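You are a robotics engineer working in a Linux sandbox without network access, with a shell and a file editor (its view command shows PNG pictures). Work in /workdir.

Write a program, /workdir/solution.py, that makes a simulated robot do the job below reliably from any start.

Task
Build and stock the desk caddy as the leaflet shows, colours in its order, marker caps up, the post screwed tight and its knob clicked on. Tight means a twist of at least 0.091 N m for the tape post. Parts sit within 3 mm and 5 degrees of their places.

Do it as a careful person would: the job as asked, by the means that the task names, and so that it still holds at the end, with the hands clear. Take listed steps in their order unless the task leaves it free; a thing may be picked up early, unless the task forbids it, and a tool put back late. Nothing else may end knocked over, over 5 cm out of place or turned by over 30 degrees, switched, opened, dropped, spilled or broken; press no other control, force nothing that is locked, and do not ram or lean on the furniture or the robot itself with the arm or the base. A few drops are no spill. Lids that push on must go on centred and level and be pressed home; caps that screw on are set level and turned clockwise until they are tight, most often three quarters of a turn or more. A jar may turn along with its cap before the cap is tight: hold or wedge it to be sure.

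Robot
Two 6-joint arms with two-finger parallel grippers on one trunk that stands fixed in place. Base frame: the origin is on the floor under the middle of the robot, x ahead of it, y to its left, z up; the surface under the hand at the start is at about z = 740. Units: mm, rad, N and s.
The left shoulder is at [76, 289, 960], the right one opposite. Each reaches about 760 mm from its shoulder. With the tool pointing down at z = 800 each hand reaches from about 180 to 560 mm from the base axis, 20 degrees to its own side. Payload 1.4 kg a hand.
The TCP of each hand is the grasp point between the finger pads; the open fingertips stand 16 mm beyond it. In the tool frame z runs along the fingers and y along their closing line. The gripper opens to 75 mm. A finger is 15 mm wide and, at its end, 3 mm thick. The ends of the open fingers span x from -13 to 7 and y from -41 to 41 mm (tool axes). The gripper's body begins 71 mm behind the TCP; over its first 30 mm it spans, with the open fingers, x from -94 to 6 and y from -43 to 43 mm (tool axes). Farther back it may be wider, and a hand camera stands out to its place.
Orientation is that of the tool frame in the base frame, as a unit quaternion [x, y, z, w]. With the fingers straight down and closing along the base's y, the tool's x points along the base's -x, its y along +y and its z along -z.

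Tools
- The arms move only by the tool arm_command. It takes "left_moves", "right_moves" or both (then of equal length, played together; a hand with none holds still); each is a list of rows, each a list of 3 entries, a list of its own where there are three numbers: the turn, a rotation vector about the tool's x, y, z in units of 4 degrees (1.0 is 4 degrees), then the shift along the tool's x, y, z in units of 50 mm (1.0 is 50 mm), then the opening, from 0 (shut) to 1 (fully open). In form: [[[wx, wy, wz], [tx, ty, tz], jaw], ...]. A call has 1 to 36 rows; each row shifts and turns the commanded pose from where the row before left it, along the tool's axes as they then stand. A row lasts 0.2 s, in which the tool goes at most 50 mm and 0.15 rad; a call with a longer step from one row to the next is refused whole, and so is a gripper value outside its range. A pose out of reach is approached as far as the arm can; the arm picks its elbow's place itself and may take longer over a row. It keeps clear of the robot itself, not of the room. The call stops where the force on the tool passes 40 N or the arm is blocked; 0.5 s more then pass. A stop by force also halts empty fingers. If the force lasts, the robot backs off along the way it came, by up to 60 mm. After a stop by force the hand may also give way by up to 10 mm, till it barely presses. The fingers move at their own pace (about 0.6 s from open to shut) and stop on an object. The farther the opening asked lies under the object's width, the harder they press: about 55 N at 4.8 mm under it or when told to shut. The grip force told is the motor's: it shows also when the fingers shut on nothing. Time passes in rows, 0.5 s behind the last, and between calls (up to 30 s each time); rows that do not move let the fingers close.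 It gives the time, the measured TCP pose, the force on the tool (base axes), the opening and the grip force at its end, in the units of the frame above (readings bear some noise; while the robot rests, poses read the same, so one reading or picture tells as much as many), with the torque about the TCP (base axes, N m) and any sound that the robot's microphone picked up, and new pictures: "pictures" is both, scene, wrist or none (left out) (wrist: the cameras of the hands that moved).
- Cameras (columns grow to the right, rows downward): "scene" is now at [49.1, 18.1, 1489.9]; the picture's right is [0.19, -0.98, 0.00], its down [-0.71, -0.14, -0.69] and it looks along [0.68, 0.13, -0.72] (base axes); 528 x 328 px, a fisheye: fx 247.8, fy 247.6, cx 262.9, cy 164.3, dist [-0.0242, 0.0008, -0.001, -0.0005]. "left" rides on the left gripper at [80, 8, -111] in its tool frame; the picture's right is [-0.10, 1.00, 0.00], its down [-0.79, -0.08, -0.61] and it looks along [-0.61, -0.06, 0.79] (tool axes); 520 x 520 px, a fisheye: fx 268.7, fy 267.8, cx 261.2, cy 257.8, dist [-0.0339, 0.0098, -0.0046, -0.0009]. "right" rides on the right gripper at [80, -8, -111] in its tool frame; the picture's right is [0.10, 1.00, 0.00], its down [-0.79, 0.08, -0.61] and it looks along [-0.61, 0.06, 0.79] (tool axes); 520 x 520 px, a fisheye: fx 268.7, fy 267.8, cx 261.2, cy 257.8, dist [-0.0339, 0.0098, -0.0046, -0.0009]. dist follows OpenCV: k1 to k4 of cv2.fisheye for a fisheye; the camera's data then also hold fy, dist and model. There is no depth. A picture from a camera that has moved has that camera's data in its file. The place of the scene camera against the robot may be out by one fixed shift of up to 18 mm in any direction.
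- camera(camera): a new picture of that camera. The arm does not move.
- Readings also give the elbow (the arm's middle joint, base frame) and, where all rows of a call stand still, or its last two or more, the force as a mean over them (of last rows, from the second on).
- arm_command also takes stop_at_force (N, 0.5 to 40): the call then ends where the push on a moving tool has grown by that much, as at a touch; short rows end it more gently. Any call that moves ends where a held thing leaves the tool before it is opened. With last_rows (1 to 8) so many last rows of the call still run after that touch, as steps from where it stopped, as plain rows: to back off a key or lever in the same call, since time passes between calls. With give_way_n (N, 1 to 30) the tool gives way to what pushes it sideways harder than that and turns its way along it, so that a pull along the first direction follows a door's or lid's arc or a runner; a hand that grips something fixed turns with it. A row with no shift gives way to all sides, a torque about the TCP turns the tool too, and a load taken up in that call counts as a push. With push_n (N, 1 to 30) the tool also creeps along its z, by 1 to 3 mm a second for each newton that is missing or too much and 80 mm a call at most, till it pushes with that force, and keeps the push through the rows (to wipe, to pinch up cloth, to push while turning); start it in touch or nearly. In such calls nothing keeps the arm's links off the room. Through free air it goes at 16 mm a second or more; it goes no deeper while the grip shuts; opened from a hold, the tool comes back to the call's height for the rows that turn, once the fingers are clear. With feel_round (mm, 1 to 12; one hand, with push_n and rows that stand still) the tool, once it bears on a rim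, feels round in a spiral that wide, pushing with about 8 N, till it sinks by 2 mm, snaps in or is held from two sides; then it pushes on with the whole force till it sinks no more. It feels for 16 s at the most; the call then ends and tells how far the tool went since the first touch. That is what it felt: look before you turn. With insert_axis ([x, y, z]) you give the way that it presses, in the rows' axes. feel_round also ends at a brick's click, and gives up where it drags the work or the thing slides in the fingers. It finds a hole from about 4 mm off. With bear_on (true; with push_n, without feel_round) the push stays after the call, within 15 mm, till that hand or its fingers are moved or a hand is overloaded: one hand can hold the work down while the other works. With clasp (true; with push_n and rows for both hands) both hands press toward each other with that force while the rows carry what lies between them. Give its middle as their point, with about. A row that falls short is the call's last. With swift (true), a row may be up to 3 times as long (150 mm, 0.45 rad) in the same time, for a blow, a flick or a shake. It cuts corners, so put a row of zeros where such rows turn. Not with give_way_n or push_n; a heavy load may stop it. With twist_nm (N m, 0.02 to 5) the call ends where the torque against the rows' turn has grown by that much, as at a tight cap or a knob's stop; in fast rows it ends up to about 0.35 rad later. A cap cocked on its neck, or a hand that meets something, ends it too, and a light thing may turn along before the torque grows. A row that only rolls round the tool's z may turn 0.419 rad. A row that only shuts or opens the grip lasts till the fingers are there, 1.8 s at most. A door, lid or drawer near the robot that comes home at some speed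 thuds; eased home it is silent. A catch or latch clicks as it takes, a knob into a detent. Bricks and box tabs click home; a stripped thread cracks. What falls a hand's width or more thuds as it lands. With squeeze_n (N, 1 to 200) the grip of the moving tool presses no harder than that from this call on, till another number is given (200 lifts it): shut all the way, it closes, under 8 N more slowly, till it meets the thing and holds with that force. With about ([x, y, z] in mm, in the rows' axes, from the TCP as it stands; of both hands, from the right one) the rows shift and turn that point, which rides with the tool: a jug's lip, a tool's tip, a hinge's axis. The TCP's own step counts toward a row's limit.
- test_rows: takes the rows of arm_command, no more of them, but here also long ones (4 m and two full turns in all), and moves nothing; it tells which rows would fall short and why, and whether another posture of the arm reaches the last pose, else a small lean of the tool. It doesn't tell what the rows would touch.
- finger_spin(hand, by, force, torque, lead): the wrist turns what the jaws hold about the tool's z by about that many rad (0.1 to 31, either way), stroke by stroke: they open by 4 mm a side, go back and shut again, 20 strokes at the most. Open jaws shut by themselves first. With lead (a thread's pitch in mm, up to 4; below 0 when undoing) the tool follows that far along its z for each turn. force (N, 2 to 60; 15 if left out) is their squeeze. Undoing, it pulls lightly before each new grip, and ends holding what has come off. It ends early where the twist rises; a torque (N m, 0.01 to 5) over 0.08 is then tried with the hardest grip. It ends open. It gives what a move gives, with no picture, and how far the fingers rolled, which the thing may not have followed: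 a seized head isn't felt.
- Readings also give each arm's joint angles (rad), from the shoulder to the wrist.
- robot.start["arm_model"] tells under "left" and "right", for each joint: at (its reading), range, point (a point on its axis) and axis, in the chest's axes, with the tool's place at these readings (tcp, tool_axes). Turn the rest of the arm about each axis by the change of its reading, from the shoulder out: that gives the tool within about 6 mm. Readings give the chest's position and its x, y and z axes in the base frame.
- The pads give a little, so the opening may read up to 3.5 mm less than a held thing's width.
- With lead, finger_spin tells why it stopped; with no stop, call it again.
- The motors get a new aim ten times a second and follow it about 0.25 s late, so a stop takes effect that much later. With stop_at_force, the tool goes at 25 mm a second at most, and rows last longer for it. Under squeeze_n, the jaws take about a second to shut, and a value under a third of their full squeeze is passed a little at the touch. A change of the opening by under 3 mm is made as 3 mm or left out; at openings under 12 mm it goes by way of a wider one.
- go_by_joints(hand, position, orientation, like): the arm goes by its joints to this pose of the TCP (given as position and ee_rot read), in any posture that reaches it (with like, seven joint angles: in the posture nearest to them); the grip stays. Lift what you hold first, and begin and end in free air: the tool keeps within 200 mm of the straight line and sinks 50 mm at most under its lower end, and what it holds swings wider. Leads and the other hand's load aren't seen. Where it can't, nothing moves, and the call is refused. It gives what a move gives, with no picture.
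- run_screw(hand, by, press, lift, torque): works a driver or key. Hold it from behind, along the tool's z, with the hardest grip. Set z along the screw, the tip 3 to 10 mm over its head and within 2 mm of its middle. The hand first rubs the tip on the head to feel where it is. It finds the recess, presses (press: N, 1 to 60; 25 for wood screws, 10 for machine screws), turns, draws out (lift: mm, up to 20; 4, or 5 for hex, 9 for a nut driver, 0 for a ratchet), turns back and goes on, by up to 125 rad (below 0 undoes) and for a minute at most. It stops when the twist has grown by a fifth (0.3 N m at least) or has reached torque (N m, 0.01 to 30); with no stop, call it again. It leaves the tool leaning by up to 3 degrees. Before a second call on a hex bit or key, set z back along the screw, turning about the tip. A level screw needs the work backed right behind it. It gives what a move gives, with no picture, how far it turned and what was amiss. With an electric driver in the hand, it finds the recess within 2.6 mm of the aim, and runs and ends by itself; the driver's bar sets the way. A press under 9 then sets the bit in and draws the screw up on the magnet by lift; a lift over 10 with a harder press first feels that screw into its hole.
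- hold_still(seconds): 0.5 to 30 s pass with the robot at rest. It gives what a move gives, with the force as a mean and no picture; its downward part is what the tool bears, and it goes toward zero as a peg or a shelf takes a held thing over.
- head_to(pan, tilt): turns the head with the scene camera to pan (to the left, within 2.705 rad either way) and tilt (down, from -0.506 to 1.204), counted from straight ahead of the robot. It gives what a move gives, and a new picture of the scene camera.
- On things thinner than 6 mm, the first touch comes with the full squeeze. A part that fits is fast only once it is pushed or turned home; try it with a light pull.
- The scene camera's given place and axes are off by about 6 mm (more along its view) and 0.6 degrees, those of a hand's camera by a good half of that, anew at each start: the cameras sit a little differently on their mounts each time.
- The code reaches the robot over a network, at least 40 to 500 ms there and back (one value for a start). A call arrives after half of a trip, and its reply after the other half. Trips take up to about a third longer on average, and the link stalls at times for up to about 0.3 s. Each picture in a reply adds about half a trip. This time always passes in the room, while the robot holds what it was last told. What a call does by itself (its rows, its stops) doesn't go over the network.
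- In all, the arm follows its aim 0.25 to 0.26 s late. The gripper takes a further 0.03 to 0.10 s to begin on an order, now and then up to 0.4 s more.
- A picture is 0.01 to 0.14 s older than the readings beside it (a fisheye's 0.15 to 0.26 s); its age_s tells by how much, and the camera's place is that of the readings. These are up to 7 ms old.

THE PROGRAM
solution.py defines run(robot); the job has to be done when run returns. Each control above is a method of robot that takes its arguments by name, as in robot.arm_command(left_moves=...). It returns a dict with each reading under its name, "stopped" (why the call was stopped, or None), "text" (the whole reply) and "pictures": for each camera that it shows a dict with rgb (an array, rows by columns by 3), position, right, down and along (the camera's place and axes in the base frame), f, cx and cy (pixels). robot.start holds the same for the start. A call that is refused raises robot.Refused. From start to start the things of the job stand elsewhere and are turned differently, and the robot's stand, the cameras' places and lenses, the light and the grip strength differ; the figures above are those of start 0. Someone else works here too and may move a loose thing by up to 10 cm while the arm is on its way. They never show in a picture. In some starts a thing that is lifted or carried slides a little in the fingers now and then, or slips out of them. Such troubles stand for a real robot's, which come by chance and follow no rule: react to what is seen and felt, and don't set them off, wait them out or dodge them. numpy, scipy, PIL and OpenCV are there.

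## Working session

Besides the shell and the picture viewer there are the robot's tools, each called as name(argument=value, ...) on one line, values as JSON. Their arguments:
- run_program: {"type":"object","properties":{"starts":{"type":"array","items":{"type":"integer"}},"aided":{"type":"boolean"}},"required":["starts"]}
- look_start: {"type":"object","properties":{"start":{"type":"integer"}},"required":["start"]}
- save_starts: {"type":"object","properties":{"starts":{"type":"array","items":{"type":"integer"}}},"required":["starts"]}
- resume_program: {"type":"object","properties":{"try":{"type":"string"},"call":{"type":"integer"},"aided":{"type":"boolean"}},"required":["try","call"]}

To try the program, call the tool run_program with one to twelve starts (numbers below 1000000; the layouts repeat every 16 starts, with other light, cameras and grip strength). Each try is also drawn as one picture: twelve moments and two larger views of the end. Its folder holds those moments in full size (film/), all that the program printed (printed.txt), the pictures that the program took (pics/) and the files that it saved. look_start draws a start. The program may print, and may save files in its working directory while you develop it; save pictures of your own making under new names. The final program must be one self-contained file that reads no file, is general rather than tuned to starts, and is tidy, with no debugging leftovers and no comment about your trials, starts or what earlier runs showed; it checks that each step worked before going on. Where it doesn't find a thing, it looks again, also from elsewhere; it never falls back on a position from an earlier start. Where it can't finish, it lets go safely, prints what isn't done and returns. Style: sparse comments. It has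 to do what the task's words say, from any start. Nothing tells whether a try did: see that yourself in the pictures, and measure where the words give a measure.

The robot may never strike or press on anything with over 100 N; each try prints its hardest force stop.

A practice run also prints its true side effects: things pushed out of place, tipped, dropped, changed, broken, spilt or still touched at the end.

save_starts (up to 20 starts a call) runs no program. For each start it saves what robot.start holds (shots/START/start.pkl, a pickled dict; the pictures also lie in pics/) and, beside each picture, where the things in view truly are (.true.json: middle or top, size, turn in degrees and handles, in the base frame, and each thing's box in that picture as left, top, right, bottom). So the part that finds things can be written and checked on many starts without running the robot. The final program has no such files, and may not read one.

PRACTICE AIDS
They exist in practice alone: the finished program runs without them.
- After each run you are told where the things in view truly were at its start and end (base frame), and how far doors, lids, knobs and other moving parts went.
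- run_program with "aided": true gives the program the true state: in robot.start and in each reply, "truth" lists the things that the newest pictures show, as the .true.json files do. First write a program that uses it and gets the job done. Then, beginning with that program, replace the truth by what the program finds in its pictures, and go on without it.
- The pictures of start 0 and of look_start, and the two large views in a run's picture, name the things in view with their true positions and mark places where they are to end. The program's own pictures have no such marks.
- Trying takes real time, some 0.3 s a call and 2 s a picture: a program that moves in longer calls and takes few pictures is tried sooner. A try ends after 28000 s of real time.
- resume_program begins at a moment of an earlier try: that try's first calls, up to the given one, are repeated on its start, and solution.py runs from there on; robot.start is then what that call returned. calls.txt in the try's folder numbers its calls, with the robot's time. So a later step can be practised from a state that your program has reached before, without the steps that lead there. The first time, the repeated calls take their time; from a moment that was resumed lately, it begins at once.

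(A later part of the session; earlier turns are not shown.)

View /workdir/tmp/b.png

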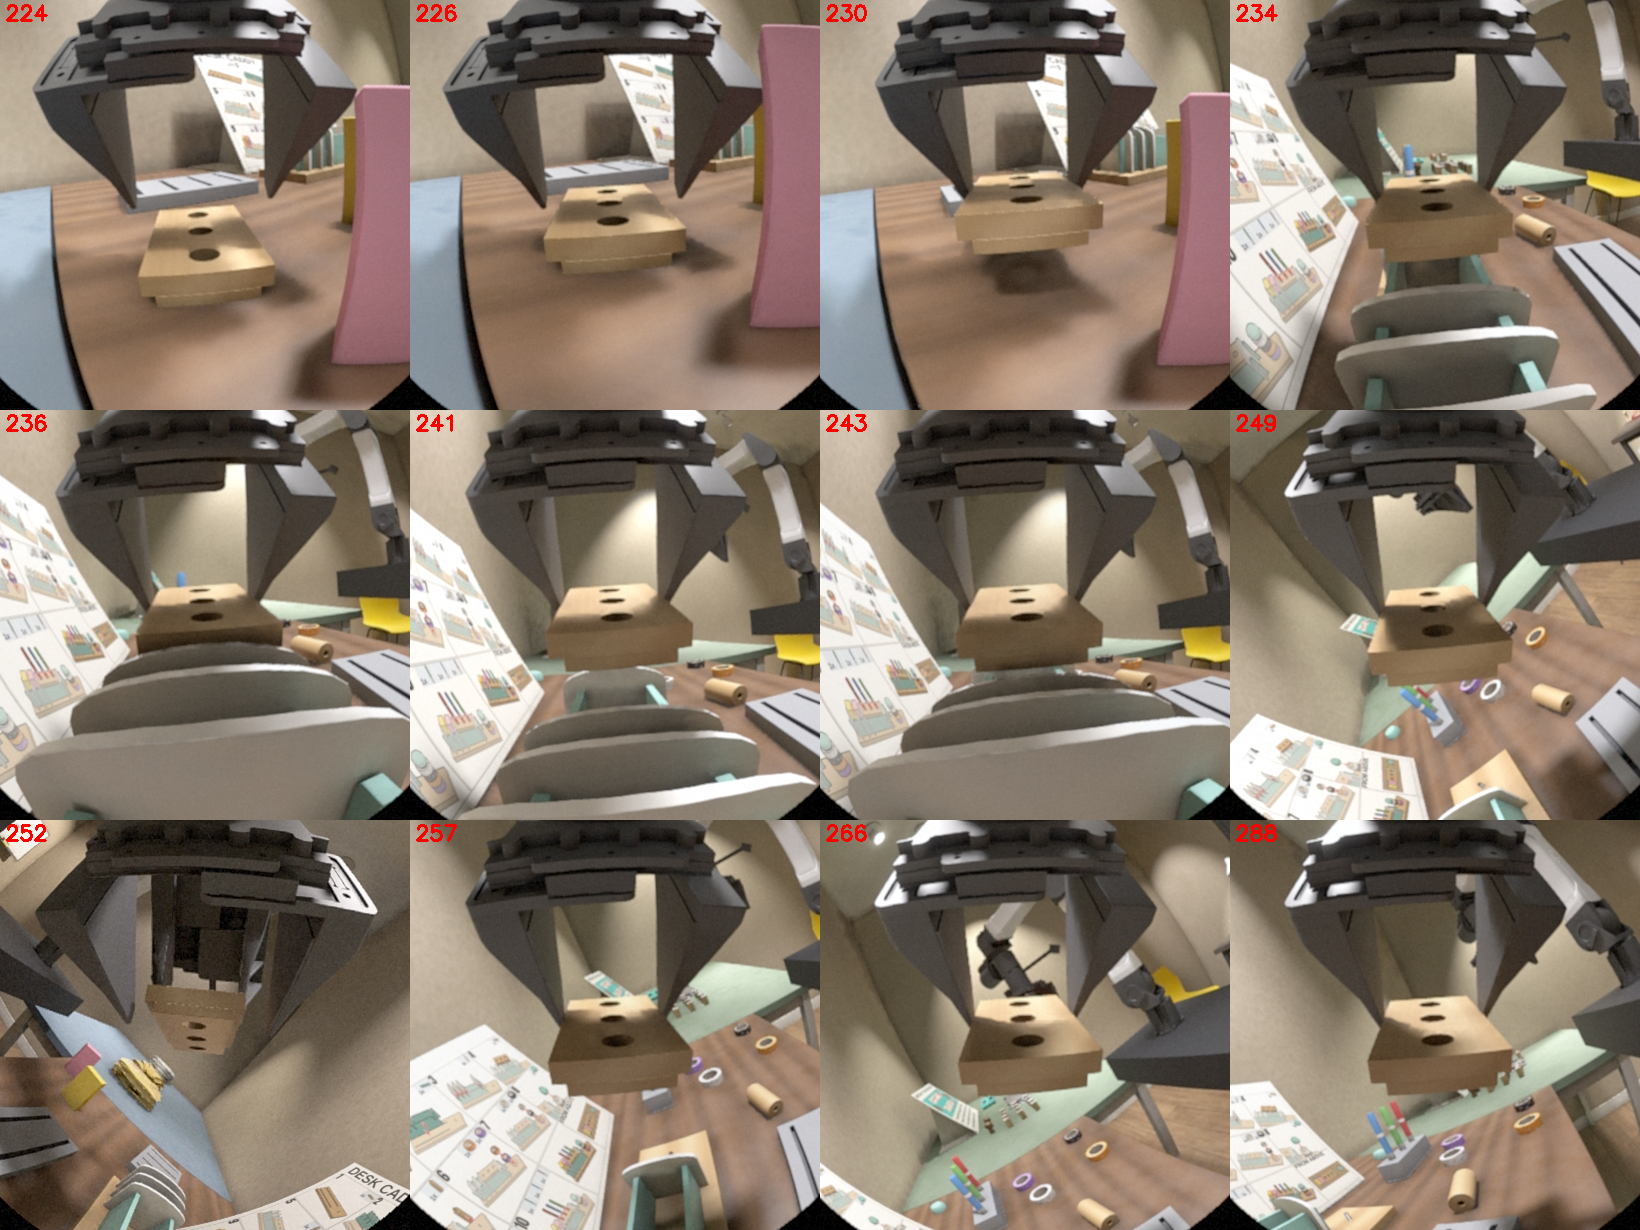

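View /workdir/tmp/a.png

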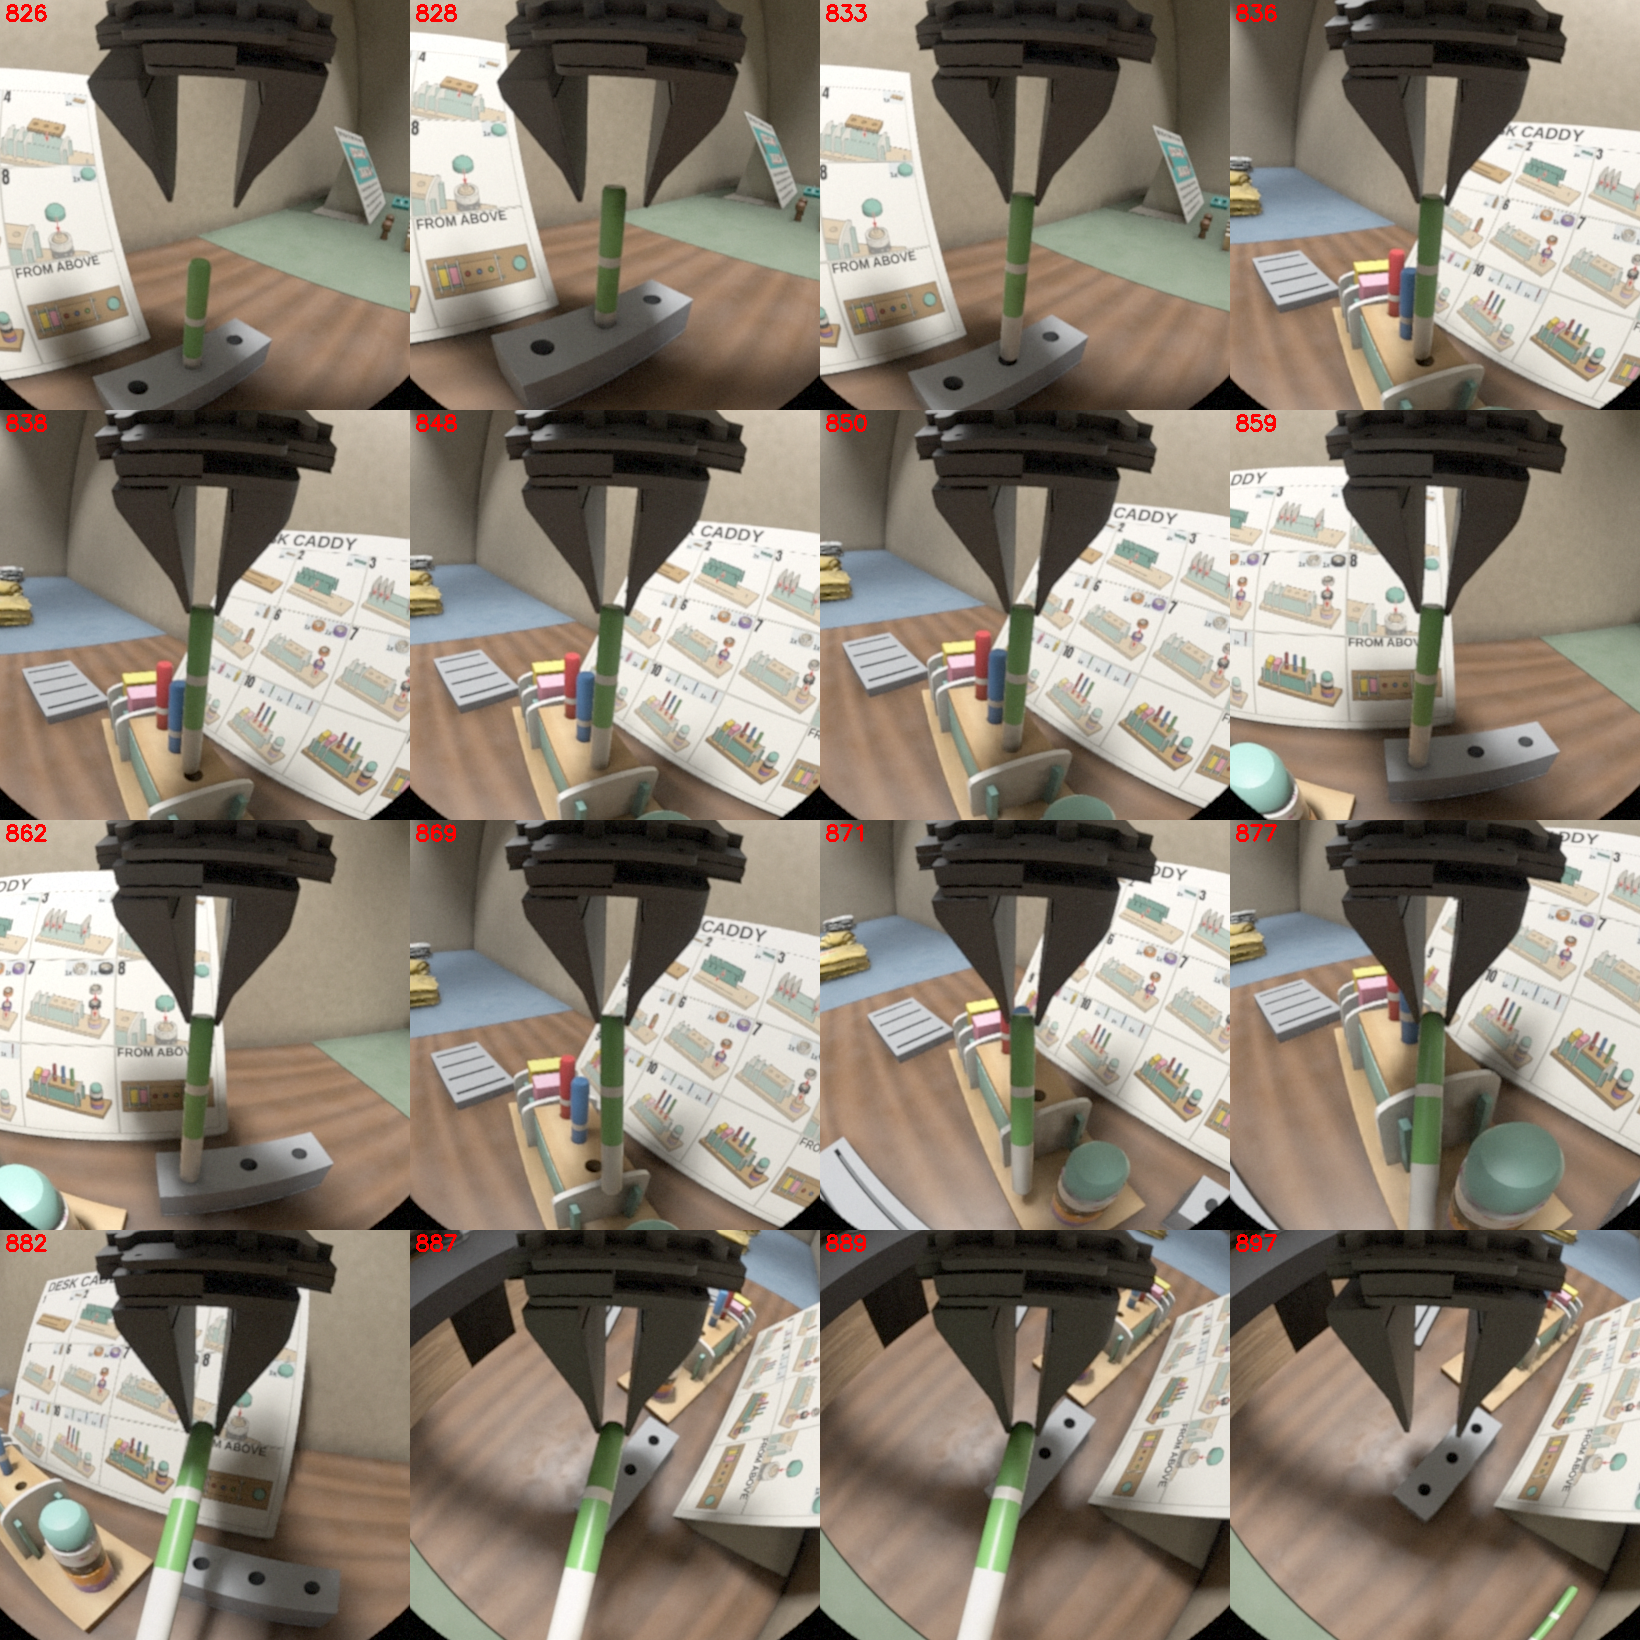

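```bash
cd /workdir; cat dev/harness.sh; bash dev/harness.sh; cat solution.py
```

```text
cat > /workdir/solution.py <<EOT
import sys; sys.path.insert(0,'/workdir/dev')
from lib import *
def run(robot):
    job,first=begin(robot${1:+,'$1'}); job.run()
EOT
import sys; sys.path.insert(0,'/workdir/dev')
from lib import *
def run(robot):
    job,first=begin(robot); job.run()
```

run_program(starts=[67,74,75,83,90,91,87,89,86,85,81,84])

```text
start 67: the program ran to its end; ended at 1347 s after 764 calls; force stops 0; side effects: none; picture: runs/040_start67/film.png
truly, at the start (base frame, mm): caddy base middle [529.0, 76.0, 753.0], turned -104.0 degrees; long caddy wall middle [336.0, 41.0, 772.0], turned -72.0 degrees; long caddy wall middle [376.0, 54.0, 772.0], turned -72.0 degrees; caddy cross wall middle [493.0, 395.0, 777.0], turned 7.0 degrees; caddy cross wall middle [498.0, 357.0, 777.0], turned 7.0 degrees; caddy cross wall middle [503.0, 319.0, 777.0], turned 7.0 degrees; caddy cross wall middle [507.0, 281.0, 777.0], turned 7.0 degrees; marker plate middle [375.0, 381.0, 748.0], turned -77.0 degrees; red felt marker middle [558.0, -208.0, 805.0], turned -93.0 degrees; blue felt marker middle [563.0, -116.0, 805.0], turned -93.0 degrees; green felt marker middle [561.0, -162.0, 805.0], turned -93.0 degrees; yellow memo block middle [542.0, 464.0, 779.0], turned 6.0 degrees; pink memo block middle [390.0, 278.0, 779.0], turned -154.0 degrees; purple tape roll middle [476.0, -136.0, 747.0], turned 105.0 degrees; orange tape roll middle [379.0, -117.0, 747.0], turned 34.0 degrees; black tape roll middle [545.0, -336.0, 747.0], turned -42.0 degrees
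truly, at the end (base frame, mm): caddy base middle [532.0, 76.0, 753.0], turned -103.0 degrees; long caddy wall middle [517.0, 118.0, 775.0], turned -103.0 degrees; long caddy wall middle [565.0, 107.0, 775.0], turned -103.0 degrees; caddy cross wall middle [560.0, 192.0, 787.0], turned -13.0 degrees; caddy cross wall middle [554.0, 164.0, 787.0], turned -13.0 degrees; caddy cross wall middle [547.0, 136.0, 787.0], turned -13.0 degrees; caddy cross wall middle [522.0, 33.0, 787.0], turned -13.0 degrees; marker plate middle [534.0, 84.0, 806.0], turned -103.0 degrees; red felt marker middle [542.0, 115.0, 815.0], turned -102.0 degrees; blue felt marker middle [535.0, 84.0, 815.0], turned -131.0 degrees; green felt marker middle [527.0, 53.0, 816.0], turned -134.0 degrees; yellow memo block middle [556.0, 178.0, 793.0], turned -103.0 degrees; pink memo block middle [549.0, 150.0, 793.0], turned -103.0 degrees; purple tape roll middle [508.0, -26.0, 761.0], turned 60.0 degrees; orange tape roll middle [508.0, -26.0, 776.0], turned 64.0 degrees; black tape roll middle [508.0, -27.0, 791.0], turned -12.0 degrees
The caddy is built and stocked.

start 74: the program ran to its end; ended at 1213 s after 701 calls; force stops 0; side effects: none; picture: runs/040_start74/film.png
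truly, at the start (base frame, mm): caddy base middle [437.0, 44.0, 753.0], turned 84.0 degrees; long caddy wall middle [268.0, 89.0, 772.0], turned -97.0 degrees; long caddy wall middle [310.0, 83.0, 772.0], turned -97.0 degrees; caddy cross wall middle [461.0, 385.0, 777.0], turned 4.0 degrees; caddy cross wall middle [464.0, 347.0, 777.0], turned 4.0 degrees; caddy cross wall middle [466.0, 309.0, 777.0], turned 4.0 degrees; caddy cross wall middle [468.0, 271.0, 777.0], turned 4.0 degrees; marker plate middle [254.0, 288.0, 748.0], turned 47.0 degrees; red felt marker middle [426.0, -322.0, 805.0], turned -90.0 degrees; blue felt marker middle [425.0, -230.0, 805.0], turned -90.0 degrees; green felt marker middle [426.0, -276.0, 805.0], turned -90.0 degrees; yellow memo block middle [191.0, 102.0, 779.0], turned 175.0 degrees; pink memo block middle [295.0, 414.0, 779.0], turned -31.0 degrees; purple tape roll middle [341.0, -228.0, 747.0], turned 69.0 degrees; orange tape roll middle [328.0, -92.0, 747.0], turned 122.0 degrees; black tape roll middle [509.0, -352.0, 747.0], turned 114.0 degrees
truly, at the end (base frame, mm): caddy base middle [428.0, 51.0, 753.0], turned 80.0 degrees; long caddy wall middle [397.0, 19.0, 775.0], turned 80.0 degrees; long caddy wall middle [446.0, 10.0, 775.0], turned 80.0 degrees; caddy cross wall middle [436.0, 95.0, 787.0], turned -10.0 degrees; caddy cross wall middle [418.0, -8.0, 787.0], turned -10.0 degrees; caddy cross wall middle [412.0, -37.0, 787.0], turned -10.0 degrees; caddy cross wall middle [407.0, -66.0, 787.0], turned -10.0 degrees; marker plate middle [427.0, 44.0, 806.0], turned -100.0 degrees; red felt marker middle [426.0, -322.0, 805.0], turned -90.0 degrees; blue felt marker middle [425.0, -230.0, 805.0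], turned -90.0 degrees; green felt marker middle [426.0, -276.0, 805.0], turned -90.0 degrees; yellow memo block middle [191.0, 102.0, 779.0], turned 175.0 degrees; pink memo block middle [295.0, 414.0, 779.0], turned -31.0 degrees; purple tape roll middle [447.0, 155.0, 761.0], turned 28.0 degrees; orange tape roll middle [448.0, 156.0, 776.0], turned -8.0 degrees; black tape roll middle [448.0, 156.0, 791.0], turned 104.0 degrees
Giving up: the right hand was stopped on its way
Not done: yellow memo, pink memo, red marker, blue marker, green marker

start 75: the program ran to its end; ended at 1537 s after 804 calls; force stops 0; side effects: none; picture: runs/040_start75/film.png
truly, at the start (base frame, mm): caddy base middle [534.0, -21.0, 753.0], turned -93.0 degrees; long caddy wall middle [359.0, 13.0, 772.0], turned -100.0 degrees; long caddy wall middle [400.0, 6.0, 772.0], turned -100.0 degrees; caddy cross wall middle [581.0, 320.0, 777.0], turned -9.0 degrees; caddy cross wall middle [575.0, 283.0, 777.0], turned -9.0 degrees; caddy cross wall middle [569.0, 245.0, 777.0], turned -9.0 degrees; caddy cross wall middle [563.0, 208.0, 777.0], turned -9.0 degrees; marker plate middle [413.0, 336.0, 748.0], turned -29.0 degrees; red felt marker middle [544.0, -382.0, 805.0], turned -88.0 degrees; blue felt marker middle [541.0, -290.0, 805.0], turned -88.0 degrees; green felt marker middle [543.0, -336.0, 805.0], turned -88.0 degrees; yellow memo block middle [361.0, 223.0, 779.0], turned 83.0 degrees; pink memo block middle [301.0, 333.0, 779.0], turned 121.0 degrees; purple tape roll middle [462.0, -374.0, 747.0], turned -65.0 degrees; orange tape roll middle [315.0, -312.0, 747.0], turned 59.0 degrees; black tape roll middle [320.0, -435.0, 747.0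], turned 131.0 degrees
truly, at the end (base frame, mm): caddy base middle [532.0, -18.0, 753.0], turned -95.0 degrees; long caddy wall middle [560.0, 17.0, 775.0], turned -95.0 degrees; long caddy wall middle [510.0, 21.0, 775.0], turned -95.0 degrees; caddy cross wall middle [542.0, 101.0, 787.0], turned -5.0 degrees; caddy cross wall middle [540.0, 72.0, 787.0], turned -5.0 degrees; caddy cross wall middle [537.0, 43.0, 787.0], turned -5.0 degrees; caddy cross wall middle [528.0, -62.0, 787.0], turned -5.0 degrees; marker plate middle [533.0, -9.0, 806.0], turned -95.0 degrees; red felt marker middle [536.0, 23.0, 815.0], turned 10.0 degrees; blue felt marker middle [533.0, -9.0, 815.0], turned -20.0 degrees; green felt marker middle [530.0, -41.0, 815.0], turned -19.0 degrees; yellow memo block middle [541.0, 85.0, 793.0], turned 85.0 degrees; pink memo block middle [540.0, 57.0, 793.0], turned 85.0 degrees; purple tape roll middle [522.0, -124.0, 761.0], turned -26.0 degrees; orange tape roll middle [523.0, -124.0, 776.0], turned -23.0 degrees; black tape roll middle [523.0, -124.0, 791.0], turned 56.0 degrees
The caddy is built and stocked.

start 83: the program ran to its end; ended at 1586 s after 875 calls; force stops 0; side effects: none; picture: runs/040_start83/film.png
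truly, at the start (base frame, mm): caddy base middle [529.0, 76.0, 753.0], turned -104.0 degrees; long caddy wall middle [336.0, 41.0, 772.0], turned -72.0 degrees; long caddy wall middle [376.0, 54.0, 772.0], turned -72.0 degrees; caddy cross wall middle [493.0, 395.0, 777.0], turned 7.0 degrees; caddy cross wall middle [498.0, 357.0, 777.0], turned 7.0 degrees; caddy cross wall middle [503.0, 319.0, 777.0], turned 7.0 degrees; caddy cross wall middle [507.0, 281.0, 777.0], turned 7.0 degrees; marker plate middle [375.0, 381.0, 748.0], turned -77.0 degrees; red felt marker middle [558.0, -208.0, 805.0], turned -93.0 degrees; blue felt marker middle [563.0, -116.0, 805.0], turned -93.0 degrees; green felt marker middle [561.0, -162.0, 805.0], turned -93.0 degrees; yellow memo block middle [542.0, 464.0, 779.0], turned 6.0 degrees; pink memo block middle [390.0, 278.0, 779.0], turned -154.0 degrees; purple tape roll middle [476.0, -136.0, 747.0], turned 105.0 degrees; orange tape roll middle [379.0, -117.0, 747.0], turned 34.0 degrees; black tape roll middle [545.0, -336.0, 747.0], turned -42.0 degrees
truly, at the end (base frame, mm): caddy base middle [534.0, 93.0, 753.0], turned -105.0 degrees; long caddy wall middle [520.0, 136.0, 775.0], turned -105.0 degrees; long caddy wall middle [568.0, 122.0, 776.0], turned -105.0 degrees; caddy cross wall middle [565.0, 207.0, 787.0], turned -15.0 degrees; caddy cross wall middle [557.0, 179.0, 787.0], turned -15.0 degrees; caddy cross wall middle [550.0, 152.0, 787.0], turned -15.0 degrees; caddy cross wall middle [522.0, 50.0, 787.0], turned -16.0 degrees; marker plate middle [536.0, 100.0, 806.0], turned -106.0 degrees; red felt marker middle [545.0, 132.0, 816.0], turned -106.0 degrees; blue felt marker middle [537.0,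 101.0, 816.0], turned -121.0 degrees; green felt marker middle [528.0, 70.0, 815.0], turned 0.0 degrees; yellow memo block middle [562.0, 193.0, 793.0], turned -106.0 degrees; pink memo block middle [553.0, 167.0, 793.0], turned -105.0 degrees; purple tape roll middle [506.0, -10.0, 761.0], turned 133.0 degrees; orange tape roll middle [505.0, -10.0, 776.0], turned 68.0 degrees; black tape roll middle [506.0, -9.0, 791.0], turned -56.0 degrees
The caddy is built and stocked.

start 90: the program ran to its end; ended at 1702 s after 860 calls; force stops 0; side effects: none; picture: runs/040_start90/film.png
truly, at the start (base frame, mm): caddy base middle [437.0, 44.0, 753.0], turned 84.0 degrees; long caddy wall middle [268.0, 89.0, 772.0], turned -97.0 degrees; long caddy wall middle [310.0, 83.0, 772.0], turned -97.0 degrees; caddy cross wall middle [461.0, 385.0, 777.0], turned 4.0 degrees; caddy cross wall middle [464.0, 347.0, 777.0], turned 4.0 degrees; caddy cross wall middle [466.0, 309.0, 777.0], turned 4.0 degrees; caddy cross wall middle [469.0, 271.0, 777.0], turned 4.0 degrees; marker plate middle [254.0, 288.0, 748.0], turned 47.0 degrees; red felt marker middle [426.0, -323.0, 805.0], turned -90.0 degrees; blue felt marker middle [425.0, -231.0, 805.0], turned -90.0 degrees; green felt marker middle [425.0, -277.0, 805.0], turned -90.0 degrees; yellow memo block middle [191.0, 102.0, 779.0], turned 175.0 degrees; pink memo block middle [295.0, 414.0, 779.0], turned -31.0 degrees; purple tape roll middle [341.0, -228.0, 747.0], turned 69.0 degrees; orange tape roll middle [328.0, -92.0, 747.0], turned 122.0 degrees; black tape roll middle [509.0, -352.0, 747.0], turned 114.0 degrees
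truly, at the end (base frame, mm): caddy base middle [435.0, 47.0, 753.0], turned 84.0 degrees; long caddy wall middle [406.0, 13.0, 775.0], turned 84.0 degrees; long caddy wall middle [456.0, 7.0, 775.0], turned 84.0 degrees; caddy cross wall middle [439.0, 92.0, 787.0], turned -6.0 degrees; caddy cross wall middle [428.0, -13.0, 787.0], turned -6.0 degrees; caddy cross wall middle [425.0, -42.0, 787.0], turned -6.0 degrees; caddy cross wall middle [422.0, -71.0, 787.0], turned -6.0 degrees; marker plate middle [434.0, 40.0, 806.0], turned -96.0 degrees; red felt marker middle [430.0, 8.0, 816.0], turned -171.0 degrees; blue felt marker middle [433.0, 40.0, 815.0], turned -111.0 degrees; green felt marker middle [438.0, 72.0, 815.0], turned -126.0 degrees; yellow memo block middle [423.0, -56.0, 793.0], turned -96.0 degrees; pink memo block middle [426.0, -28.0, 793.0], turned -96.0 degrees; purple tape roll middle [445.0, 152.0, 761.0], turned 31.0 degrees; orange tape roll middle [447.0, 153.0, 776.0], turned -82.0 degrees; black tape roll middle [446.0, 153.0, 791.0], turned 76.0 degrees
The caddy is built and stocked.

start 91: the program ran to its end; ended at 1601 s after 882 calls; force stops 0; side effects: none; picture: runs/040_start91/film.png
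truly, at the start (base frame, mm): caddy base middle [534.0, -22.0, 753.0], turned -93.0 degrees; long caddy wall middle [359.0, 13.0, 772.0], turned -100.0 degrees; long caddy wall middle [400.0, 5.0, 772.0], turned -100.0 degrees; caddy cross wall middle [581.0, 320.0, 777.0], turned -9.0 degrees; caddy cross wall middle [575.0, 283.0, 777.0], turned -9.0 degrees; caddy cross wall middle [569.0, 245.0, 777.0], turned -9.0 degrees; caddy cross wall middle [563.0, 207.0, 777.0], turned -9.0 degrees; marker plate middle [413.0, 336.0, 748.0], turned -29.0 degrees; red felt marker middle [544.0, -382.0, 805.0], turned -88.0 degrees; blue felt marker middle [541.0, -290.0, 805.0], turned -88.0 degrees; green felt marker middle [543.0, -336.0, 805.0], turned -88.0 degrees; yellow memo block middle [361.0, 223.0, 779.0], turned 83.0 degrees; pink memo block middle [301.0, 333.0, 779.0], turned 121.0 degrees; purple tape roll middle [462.0, -374.0, 747.0], turned -65.0 degrees; orange tape roll middle [315.0, -313.0, 747.0], turned 59.0 degrees; black tape roll middle [320.0, -436.0, 747.0], turned 131.0 degrees
truly, at the end (base frame, mm): caddy base middle [532.0, -18.0, 753.0], turned -94.0 degrees; long caddy wall middle [561.0, 18.0, 776.0], turned -94.0 degrees; long caddy wall middle [510.0, 21.0, 775.0], turned -94.0 degrees; caddy cross wall middle [541.0, 101.0, 787.0], turned -4.0 degrees; caddy cross wall middle [539.0, 72.0, 787.0], turned -4.0 degrees; caddy cross wall middle [537.0, 43.0, 787.0], turned -4.0 degrees; caddy cross wall middle [530.0, -62.0, 787.0], turned -4.0 degrees; marker plate middle [535.0, -8.0, 806.0], turned -94.0 degrees; red felt marker middle [537.0, 23.0, 816.0], turned 11.0 degrees; blue felt marker middle [535.0, -9.0, 816.0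], turned -19.0 degrees; green felt marker middle [533.0, -41.0, 816.0], turned -19.0 degrees; yellow memo block middle [540.0, 86.0, 793.0], turned 88.0 degrees; pink memo block middle [536.0, 58.0, 793.0], turned 86.0 degrees; purple tape roll middle [524.0, -124.0, 761.0], turned -25.0 degrees; orange tape roll middle [526.0, -123.0, 776.0], turned -20.0 degrees; black tape roll middle [525.0, -124.0, 791.0], turned 54.0 degrees
The caddy is built and stocked.

start 87: the program ran to its end; ended at 1525 s after 845 calls; force stops 0; side effects: none; picture: runs/040_start87/film.png
truly, at the start (base frame, mm): caddy base middle [544.0, -81.0, 753.0], turned -87.0 degrees; long caddy wall middle [367.0, 44.0, 772.0], turned -98.0 degrees; long caddy wall middle [409.0, 38.0, 772.0], turned -98.0 degrees; caddy cross wall middle [549.0, 266.0, 777.0], turned -3.0 degrees; caddy cross wall middle [547.0, 228.0, 777.0], turned -3.0 degrees; caddy cross wall middle [545.0, 190.0, 777.0], turned -3.0 degrees; caddy cross wall middle [544.0, 152.0, 777.0], turned -3.0 degrees; marker plate middle [647.0, 325.0, 748.0], turned 90.0 degrees; red felt marker middle [551.0, -367.0, 805.0], turned -78.0 degrees; blue felt marker middle [532.0, -277.0, 805.0], turned -78.0 degrees; green felt marker middle [542.0, -322.0, 805.0], turned -78.0 degrees; yellow memo block middle [455.0, 193.0, 779.0], turned 136.0 degrees; pink memo block middle [305.0, 233.0, 779.0], turned -168.0 degrees; purple tape roll middle [313.0, -372.0, 747.0], turned 59.0 degrees; orange tape roll middle [426.0, -177.0, 747.0], turned -135.0 degrees; black tape roll middle [355.0, -293.0, 747.0], turned 63.0 degrees
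truly, at the end (base frame, mm): caddy base middle [542.0, -79.0, 753.0], turned -87.0 degrees; long caddy wall middle [516.0, -42.0, 775.0], turned -87.0 degrees; long caddy wall middle [566.0, -40.0, 776.0], turned -87.0 degrees; caddy cross wall middle [545.0, -123.0, 787.0], turned -177.0 degrees; caddy cross wall middle [540.0, -18.0, 787.0], turned 3.0 degrees; caddy cross wall middle [539.0, 12.0, 787.0], turned 3.0 degrees; caddy cross wall middle [537.0, 40.0, 787.0], turned 3.0 degrees; marker plate middle [543.0, -70.0, 806.0], turned 93.0 degrees; red felt marker middle [541.0, -38.0, 816.0], turned 33.0 degrees; blue felt marker middle [543.0, -70.0, 815.0], turned -12.0 degrees; green felt marker middle [545.0, -102.0, 815.0], turned -27.0 degrees; yellow memo block middle [537.0, 25.0, 793.0], turned 93.0 degrees; pink memo block middle [539.0, -3.0, 793.0], turned 93.0 degrees; purple tape roll middle [547.0, -185.0, 761.0], turned -15.0 degrees; orange tape roll middle [547.0, -185.0, 776.0], turned -176.0 degrees; black tape roll middle [547.0, -184.0, 791.0], turned -174.0 degrees
The caddy is built and stocked.

start 89: the program ran to its end; ended at 1651 s after 779 calls; force stops 0; side effects: none; picture: runs/040_start89/film.png
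truly, at the start (base frame, mm): caddy base middle [493.0, 114.0, 753.0], turned -85.0 degrees; long caddy wall middle [310.0, 95.0, 772.0], turned -108.0 degrees; long caddy wall middle [350.0, 82.0, 772.0], turned -108.0 degrees; caddy cross wall middle [554.0, 414.0, 777.0], turned 15.0 degrees; caddy cross wall middle [564.0, 378.0, 777.0], turned 15.0 degrees; caddy cross wall middle [573.0, 341.0, 777.0], turned 15.0 degrees; caddy cross wall middle [583.0, 304.0, 777.0], turned 15.0 degrees; marker plate middle [351.0, 409.0, 748.0], turned -107.0 degrees; red felt marker middle [496.0, -246.0, 805.0], turned -101.0 degrees; blue felt marker middle [513.0, -156.0, 805.0], turned -101.0 degrees; green felt marker middle [505.0, -201.0, 805.0], turned -101.0 degrees; yellow memo block middle [280.0, 234.0, 779.0], turned 56.0 degrees; pink memo block middle [406.0, 296.0, 779.0], turned -2.0 degrees; purple tape roll middle [264.0, -151.0, 747.0], turned 111.0 degrees; orange tape roll middle [298.0, -239.0, 747.0], turned -26.0 degrees; black tape roll middle [333.0, -105.0, 747.0], turned 96.0 degrees
truly, at the end (base frame, mm): caddy base middle [501.0, 106.0, 753.0], turned -83.0 degrees; long caddy wall middle [472.0, 140.0, 775.0], turned -83.0 degrees; caddy cross wall middle [494.0, 166.0, 787.0], turned 7.0 degrees; caddy cross wall middle [490.0, 195.0, 787.0], turned 7.0 degrees; caddy cross wall middle [487.0, 224.0, 787.0], turned 7.0 degrees; caddy cross wall middle [506.0, 61.0, 787.0], turned 7.0 degrees; marker plate middle [500.0, 115.0, 806.0], turned 98.0 degrees; red felt marker middle [496.0, 146.0, 816.0], turned -128.0 degrees; blue felt marker middle [500.0, 114.0, 816.0], turned -143.0 degrees; green felt marker middle [505.0,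 83.0, 816.0], turned -158.0 degrees; yellow memo block middle [489.0, 209.0, 793.0], turned 97.0 degrees; pink memo block middle [492.0, 181.0, 793.0], turned -83.0 degrees; purple tape roll middle [513.0, 0.0, 761.0], turned 41.0 degrees; orange tape roll middle [513.0, 1.0, 776.0], turned -109.0 degrees; black tape roll middle [513.0, 0.0, 791.0], turned 73.0 degrees; white tape roll middle [514.0, 0.0, 806.0], turned 145.0 degrees
The caddy is built and stocked.

start 86: the program ran to its end; ended at 1608 s after 846 calls; force stops 0; side effects: none; picture: runs/040_start86/film.png
truly, at the start (base frame, mm): caddy base middle [485.0, 98.0, 753.0], turned -83.0 degrees; long caddy wall middle [290.0, 133.0, 772.0], turned -79.0 degrees; long caddy wall middle [331.0, 141.0, 772.0], turned -79.0 degrees; caddy cross wall middle [414.0, 409.0, 777.0], turned 27.0 degrees; caddy cross wall middle [431.0, 375.0, 777.0], turned 27.0 degrees; caddy cross wall middle [449.0, 341.0, 777.0], turned 27.0 degrees; caddy cross wall middle [466.0, 307.0, 777.0], turned 27.0 degrees; marker plate middle [291.0, 461.0, 748.0], turned -31.0 degrees; red felt marker middle [530.0, -216.0, 805.0], turned -90.0 degrees; blue felt marker middle [530.0, -124.0, 805.0], turned -90.0 degrees; green felt marker middle [530.0, -170.0, 805.0], turned -90.0 degrees; yellow memo block middle [310.0, 306.0, 779.0], turned -141.0 degrees; pink memo block middle [636.0, 432.0, 779.0], turned -93.0 degrees; purple tape roll middle [354.0, -86.0, 747.0], turned 179.0 degrees; orange tape roll middle [281.0, -94.0, 747.0], turned 48.0 degrees; black tape roll middle [656.0, -209.0, 747.0], turned -94.0 degrees
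truly, at the end (base frame, mm): caddy base middle [487.0, 96.0, 753.0], turned -83.0 degrees; long caddy wall middle [457.0, 130.0, 775.0], turned -83.0 degrees; caddy cross wall middle [493.0, 52.0, 787.0], turned 7.0 degrees; caddy cross wall middle [479.0, 157.0, 787.0], turned 7.0 degrees; caddy cross wall middle [476.0, 186.0, 787.0], turned 7.0 degrees; caddy cross wall middle [472.0, 214.0, 787.0], turned 7.0 degrees; marker plate middle [487.0, 104.0, 806.0], turned -83.0 degrees; red felt marker middle [483.0, 137.0, 816.0], turned 7.0 degrees; blue felt marker middle [487.0, 105.0, 815.0], turned -143.0 degrees; green felt marker middle [491.0, 73.0, 815.0], turned -158.0 degrees; yellow memo block middle [473.0, 200.0, 793.0], turned 97.0 degrees; pink memo block middle [476.0, 172.0, 793.0], turned 97.0 degrees; purple tape roll middle [499.0, -9.0, 761.0], turned -140.0 degrees; orange tape roll middle [500.0, -8.0, 776.0], turned 164.0 degrees; black tape roll middle [501.0, -9.0, 791.0], turned -151.0 degrees; white tape roll middle [500.0, -9.0, 806.0], turned -131.0 degrees
The caddy is built and stocked.

start 85: the program ran to its end; ended at 1453 s after 795 calls; force stops 0; side effects: none; picture: runs/040_start85/film.png
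truly, at the start (base frame, mm): caddy base middle [487.0, 33.0, 753.0], turned -83.0 degrees; long caddy wall middle [317.0, 101.0, 772.0], turned -96.0 degrees; long caddy wall middle [359.0, 96.0, 772.0], turned -96.0 degrees; caddy cross wall middle [560.0, 366.0, 777.0], turned 10.0 degrees; caddy cross wall middle [566.0, 329.0, 777.0], turned 10.0 degrees; caddy cross wall middle [573.0, 291.0, 777.0], turned 10.0 degrees; caddy cross wall middle [579.0, 254.0, 777.0], turned 10.0 degrees; marker plate middle [389.0, 292.0, 748.0], turned 51.0 degrees; red felt marker middle [411.0, -251.0, 805.0], turned -103.0 degrees; blue felt marker middle [432.0, -161.0, 805.0], turned -103.0 degrees; green felt marker middle [422.0, -206.0, 805.0], turned -103.0 degrees; yellow memo block middle [298.0, 263.0, 779.0], turned 20.0 degrees; pink memo block middle [323.0, 394.0, 779.0], turned 65.0 degrees; purple tape roll middle [397.0, -329.0, 747.0], turned 179.0 degrees; orange tape roll middle [590.0, -305.0, 747.0], turned 111.0 degrees; black tape roll middle [315.0, -243.0, 747.0], turned -81.0 degrees
truly, at the end (base frame, mm): caddy base middle [487.0, 34.0, 753.0], turned -83.0 degrees; long caddy wall middle [458.0, 68.0, 776.0], turned -83.0 degrees; long caddy wall middle [508.0, 74.0, 775.0], turned -83.0 degrees; caddy cross wall middle [493.0, -10.0, 787.0], turned 7.0 degrees; caddy cross wall middle [481.0, 95.0, 787.0], turned 7.0 degrees; caddy cross wall middle [477.0, 123.0, 787.0], turned 7.0 degrees; caddy cross wall middle [474.0, 152.0, 787.0], turned 7.0 degrees; marker plate middle [487.0, 43.0, 806.0], turned -83.0 degrees; red felt marker middle [484.0, 75.0, 815.0], turned -158.0 degrees; blue felt marker middle [487.0, 42.0, 816.0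], turned -53.0 degrees; green felt marker middle [490.0, 11.0, 816.0], turned -143.0 degrees; yellow memo block middle [476.0, 136.0, 793.0], turned -83.0 degrees; pink memo block middle [480.0, 109.0, 793.0], turned -83.0 degrees; purple tape roll middle [501.0, -71.0, 761.0], turned 109.0 degrees; orange tape roll middle [500.0, -71.0, 776.0], turned 140.0 degrees; black tape roll middle [501.0, -71.0, 791.0], turned 118.0 degrees
The caddy is built and stocked.

start 81: the program ran to its end; ended at 1550 s after 776 calls; force stops 0; side effects: none; picture: runs/040_start81/film.png
truly, at the start (base frame, mm): caddy base middle [481.0, 1.0, 753.0], turned -80.0 degrees; long caddy wall middle [297.0, -19.0, 772.0], turned -94.0 degrees; long caddy wall middle [339.0, -22.0, 772.0], turned -94.0 degrees; caddy cross wall middle [566.0, 337.0, 777.0], turned -3.0 degrees; caddy cross wall middle [564.0, 299.0, 777.0], turned -3.0 degrees; caddy cross wall middle [562.0, 261.0, 777.0], turned -3.0 degrees; caddy cross wall middle [560.0, 224.0, 777.0], turned -3.0 degrees; marker plate middle [412.0, 301.0, 748.0], turned -134.0 degrees; red felt marker middle [580.0, -332.0, 805.0], turned -83.0 degrees; blue felt marker middle [569.0, -241.0, 805.0], turned -83.0 degrees; green felt marker middle [574.0, -287.0, 805.0], turned -83.0 degrees; yellow memo block middle [359.0, 166.0, 779.0], turned 26.0 degrees; pink memo block middle [533.0, 424.0, 779.0], turned -16.0 degrees; purple tape roll middle [317.0, -311.0, 747.0], turned 131.0 degrees; orange tape roll middle [372.0, -419.0, 747.0], turned 98.0 degrees; black tape roll middle [410.0, -351.0, 747.0], turned -91.0 degrees
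truly, at the end (base frame, mm): caddy base middle [483.0, 0.0, 753.0], turned -80.0 degrees; long caddy wall middle [452.0, 32.0, 775.0], turned -80.0 degrees; long caddy wall middle [501.0, 41.0, 775.0], turned -80.0 degrees; caddy cross wall middle [462.0, 117.0, 787.0], turned 10.0 degrees; caddy cross wall middle [467.0, 88.0, 787.0], turned 10.0 degrees; caddy cross wall middle [472.0, 60.0, 787.0], turned 10.0 degrees; caddy cross wall middle [491.0, -44.0, 787.0], turned 10.0 degrees; marker plate middle [482.0, 7.0, 806.0], turned 100.0 degrees; red felt marker middle [477.0, 39.0, 816.0], turned -4.0 degrees; blue felt marker middle [482.0, 8.0, 815.0], turned -5.0 degrees; green felt marker middle [487.0, -25.0, 815.0], turned -50.0 degrees; yellow memo block middle [465.0, 102.0, 793.0], turned -79.0 degrees; pink memo block middle [470.0, 74.0, 793.0], turned -80.0 degrees; purple tape roll middle [502.0, -105.0, 761.0], turned 49.0 degrees; orange tape roll middle [502.0, -105.0, 776.0], turned 17.0 degrees; black tape roll middle [503.0, -105.0, 791.0], turned -177.0 degrees
The caddy is built and stocked.

start 84: the program ran to its end; ended at 1507 s after 815 calls; force stops 0; side effects: none; picture: runs/040_start84/film.png
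truly, at the start (base frame, mm): caddy base middle [473.0, 23.0, 753.0], turned -76.0 degrees; long caddy wall middle [305.0, 50.0, 772.0], turned -84.0 degrees; long caddy wall middle [346.0, 55.0, 772.0], turned -84.0 degrees; caddy cross wall middle [499.0, 388.0, 777.0], turned 4.0 degrees; caddy cross wall middle [502.0, 350.0, 777.0], turned 4.0 degrees; caddy cross wall middle [505.0, 312.0, 777.0], turned 4.0 degrees; caddy cross wall middle [507.0, 275.0, 777.0], turned 4.0 degrees; marker plate middle [329.0, 331.0, 748.0], turned -155.0 degrees; red felt marker middle [499.0, -262.0, 805.0], turned -97.0 degrees; blue felt marker middle [511.0, -171.0, 805.0], turned -97.0 degrees; green felt marker middle [505.0, -216.0, 805.0], turned -97.0 degrees; yellow memo block middle [600.0, 333.0, 779.0], turned 58.0 degrees; pink memo block middle [323.0, 201.0, 779.0], turned 88.0 degrees; purple tape roll middle [724.0, -217.0, 747.0], turned 99.0 degrees; orange tape roll middle [375.0, -244.0, 747.0], turned -53.0 degrees; black tape roll middle [275.0, -138.0, 747.0], turned -121.0 degrees
truly, at the end (base frame, mm): caddy base middle [468.0, 22.0, 753.0], turned -78.0 degrees; long caddy wall middle [436.0, 53.0, 775.0], turned -78.0 degrees; long caddy wall middle [485.0, 64.0, 775.0], turned -78.0 degrees; caddy cross wall middle [477.0, -21.0, 787.0], turned 12.0 degrees; caddy cross wall middle [455.0, 82.0, 787.0], turned 12.0 degrees; caddy cross wall middle [449.0, 110.0, 787.0], turned 12.0 degrees; caddy cross wall middle [444.0, 139.0, 787.0], turned 12.0 degrees; marker plate middle [466.0, 30.0, 806.0], turned 102.0 degrees; red felt marker middle [460.0, 61.0, 815.0], turned -139.0 degrees; blue felt marker middle [466.0, 30.0, 815.0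], turned -153.0 degrees; green felt marker middle [474.0, -1.0, 816.0], turned -153.0 degrees; yellow memo block middle [447.0, 125.0, 793.0], turned -78.0 degrees; pink memo block middle [453.0, 96.0, 793.0], turned 102.0 degrees; purple tape roll middle [489.0, -83.0, 761.0], turned 110.0 degrees; orange tape roll middle [490.0, -82.0, 776.0], turned -44.0 degrees; black tape roll middle [489.0, -82.0, 791.0], turned -28.0 degrees
The caddy is built and stocked.
```

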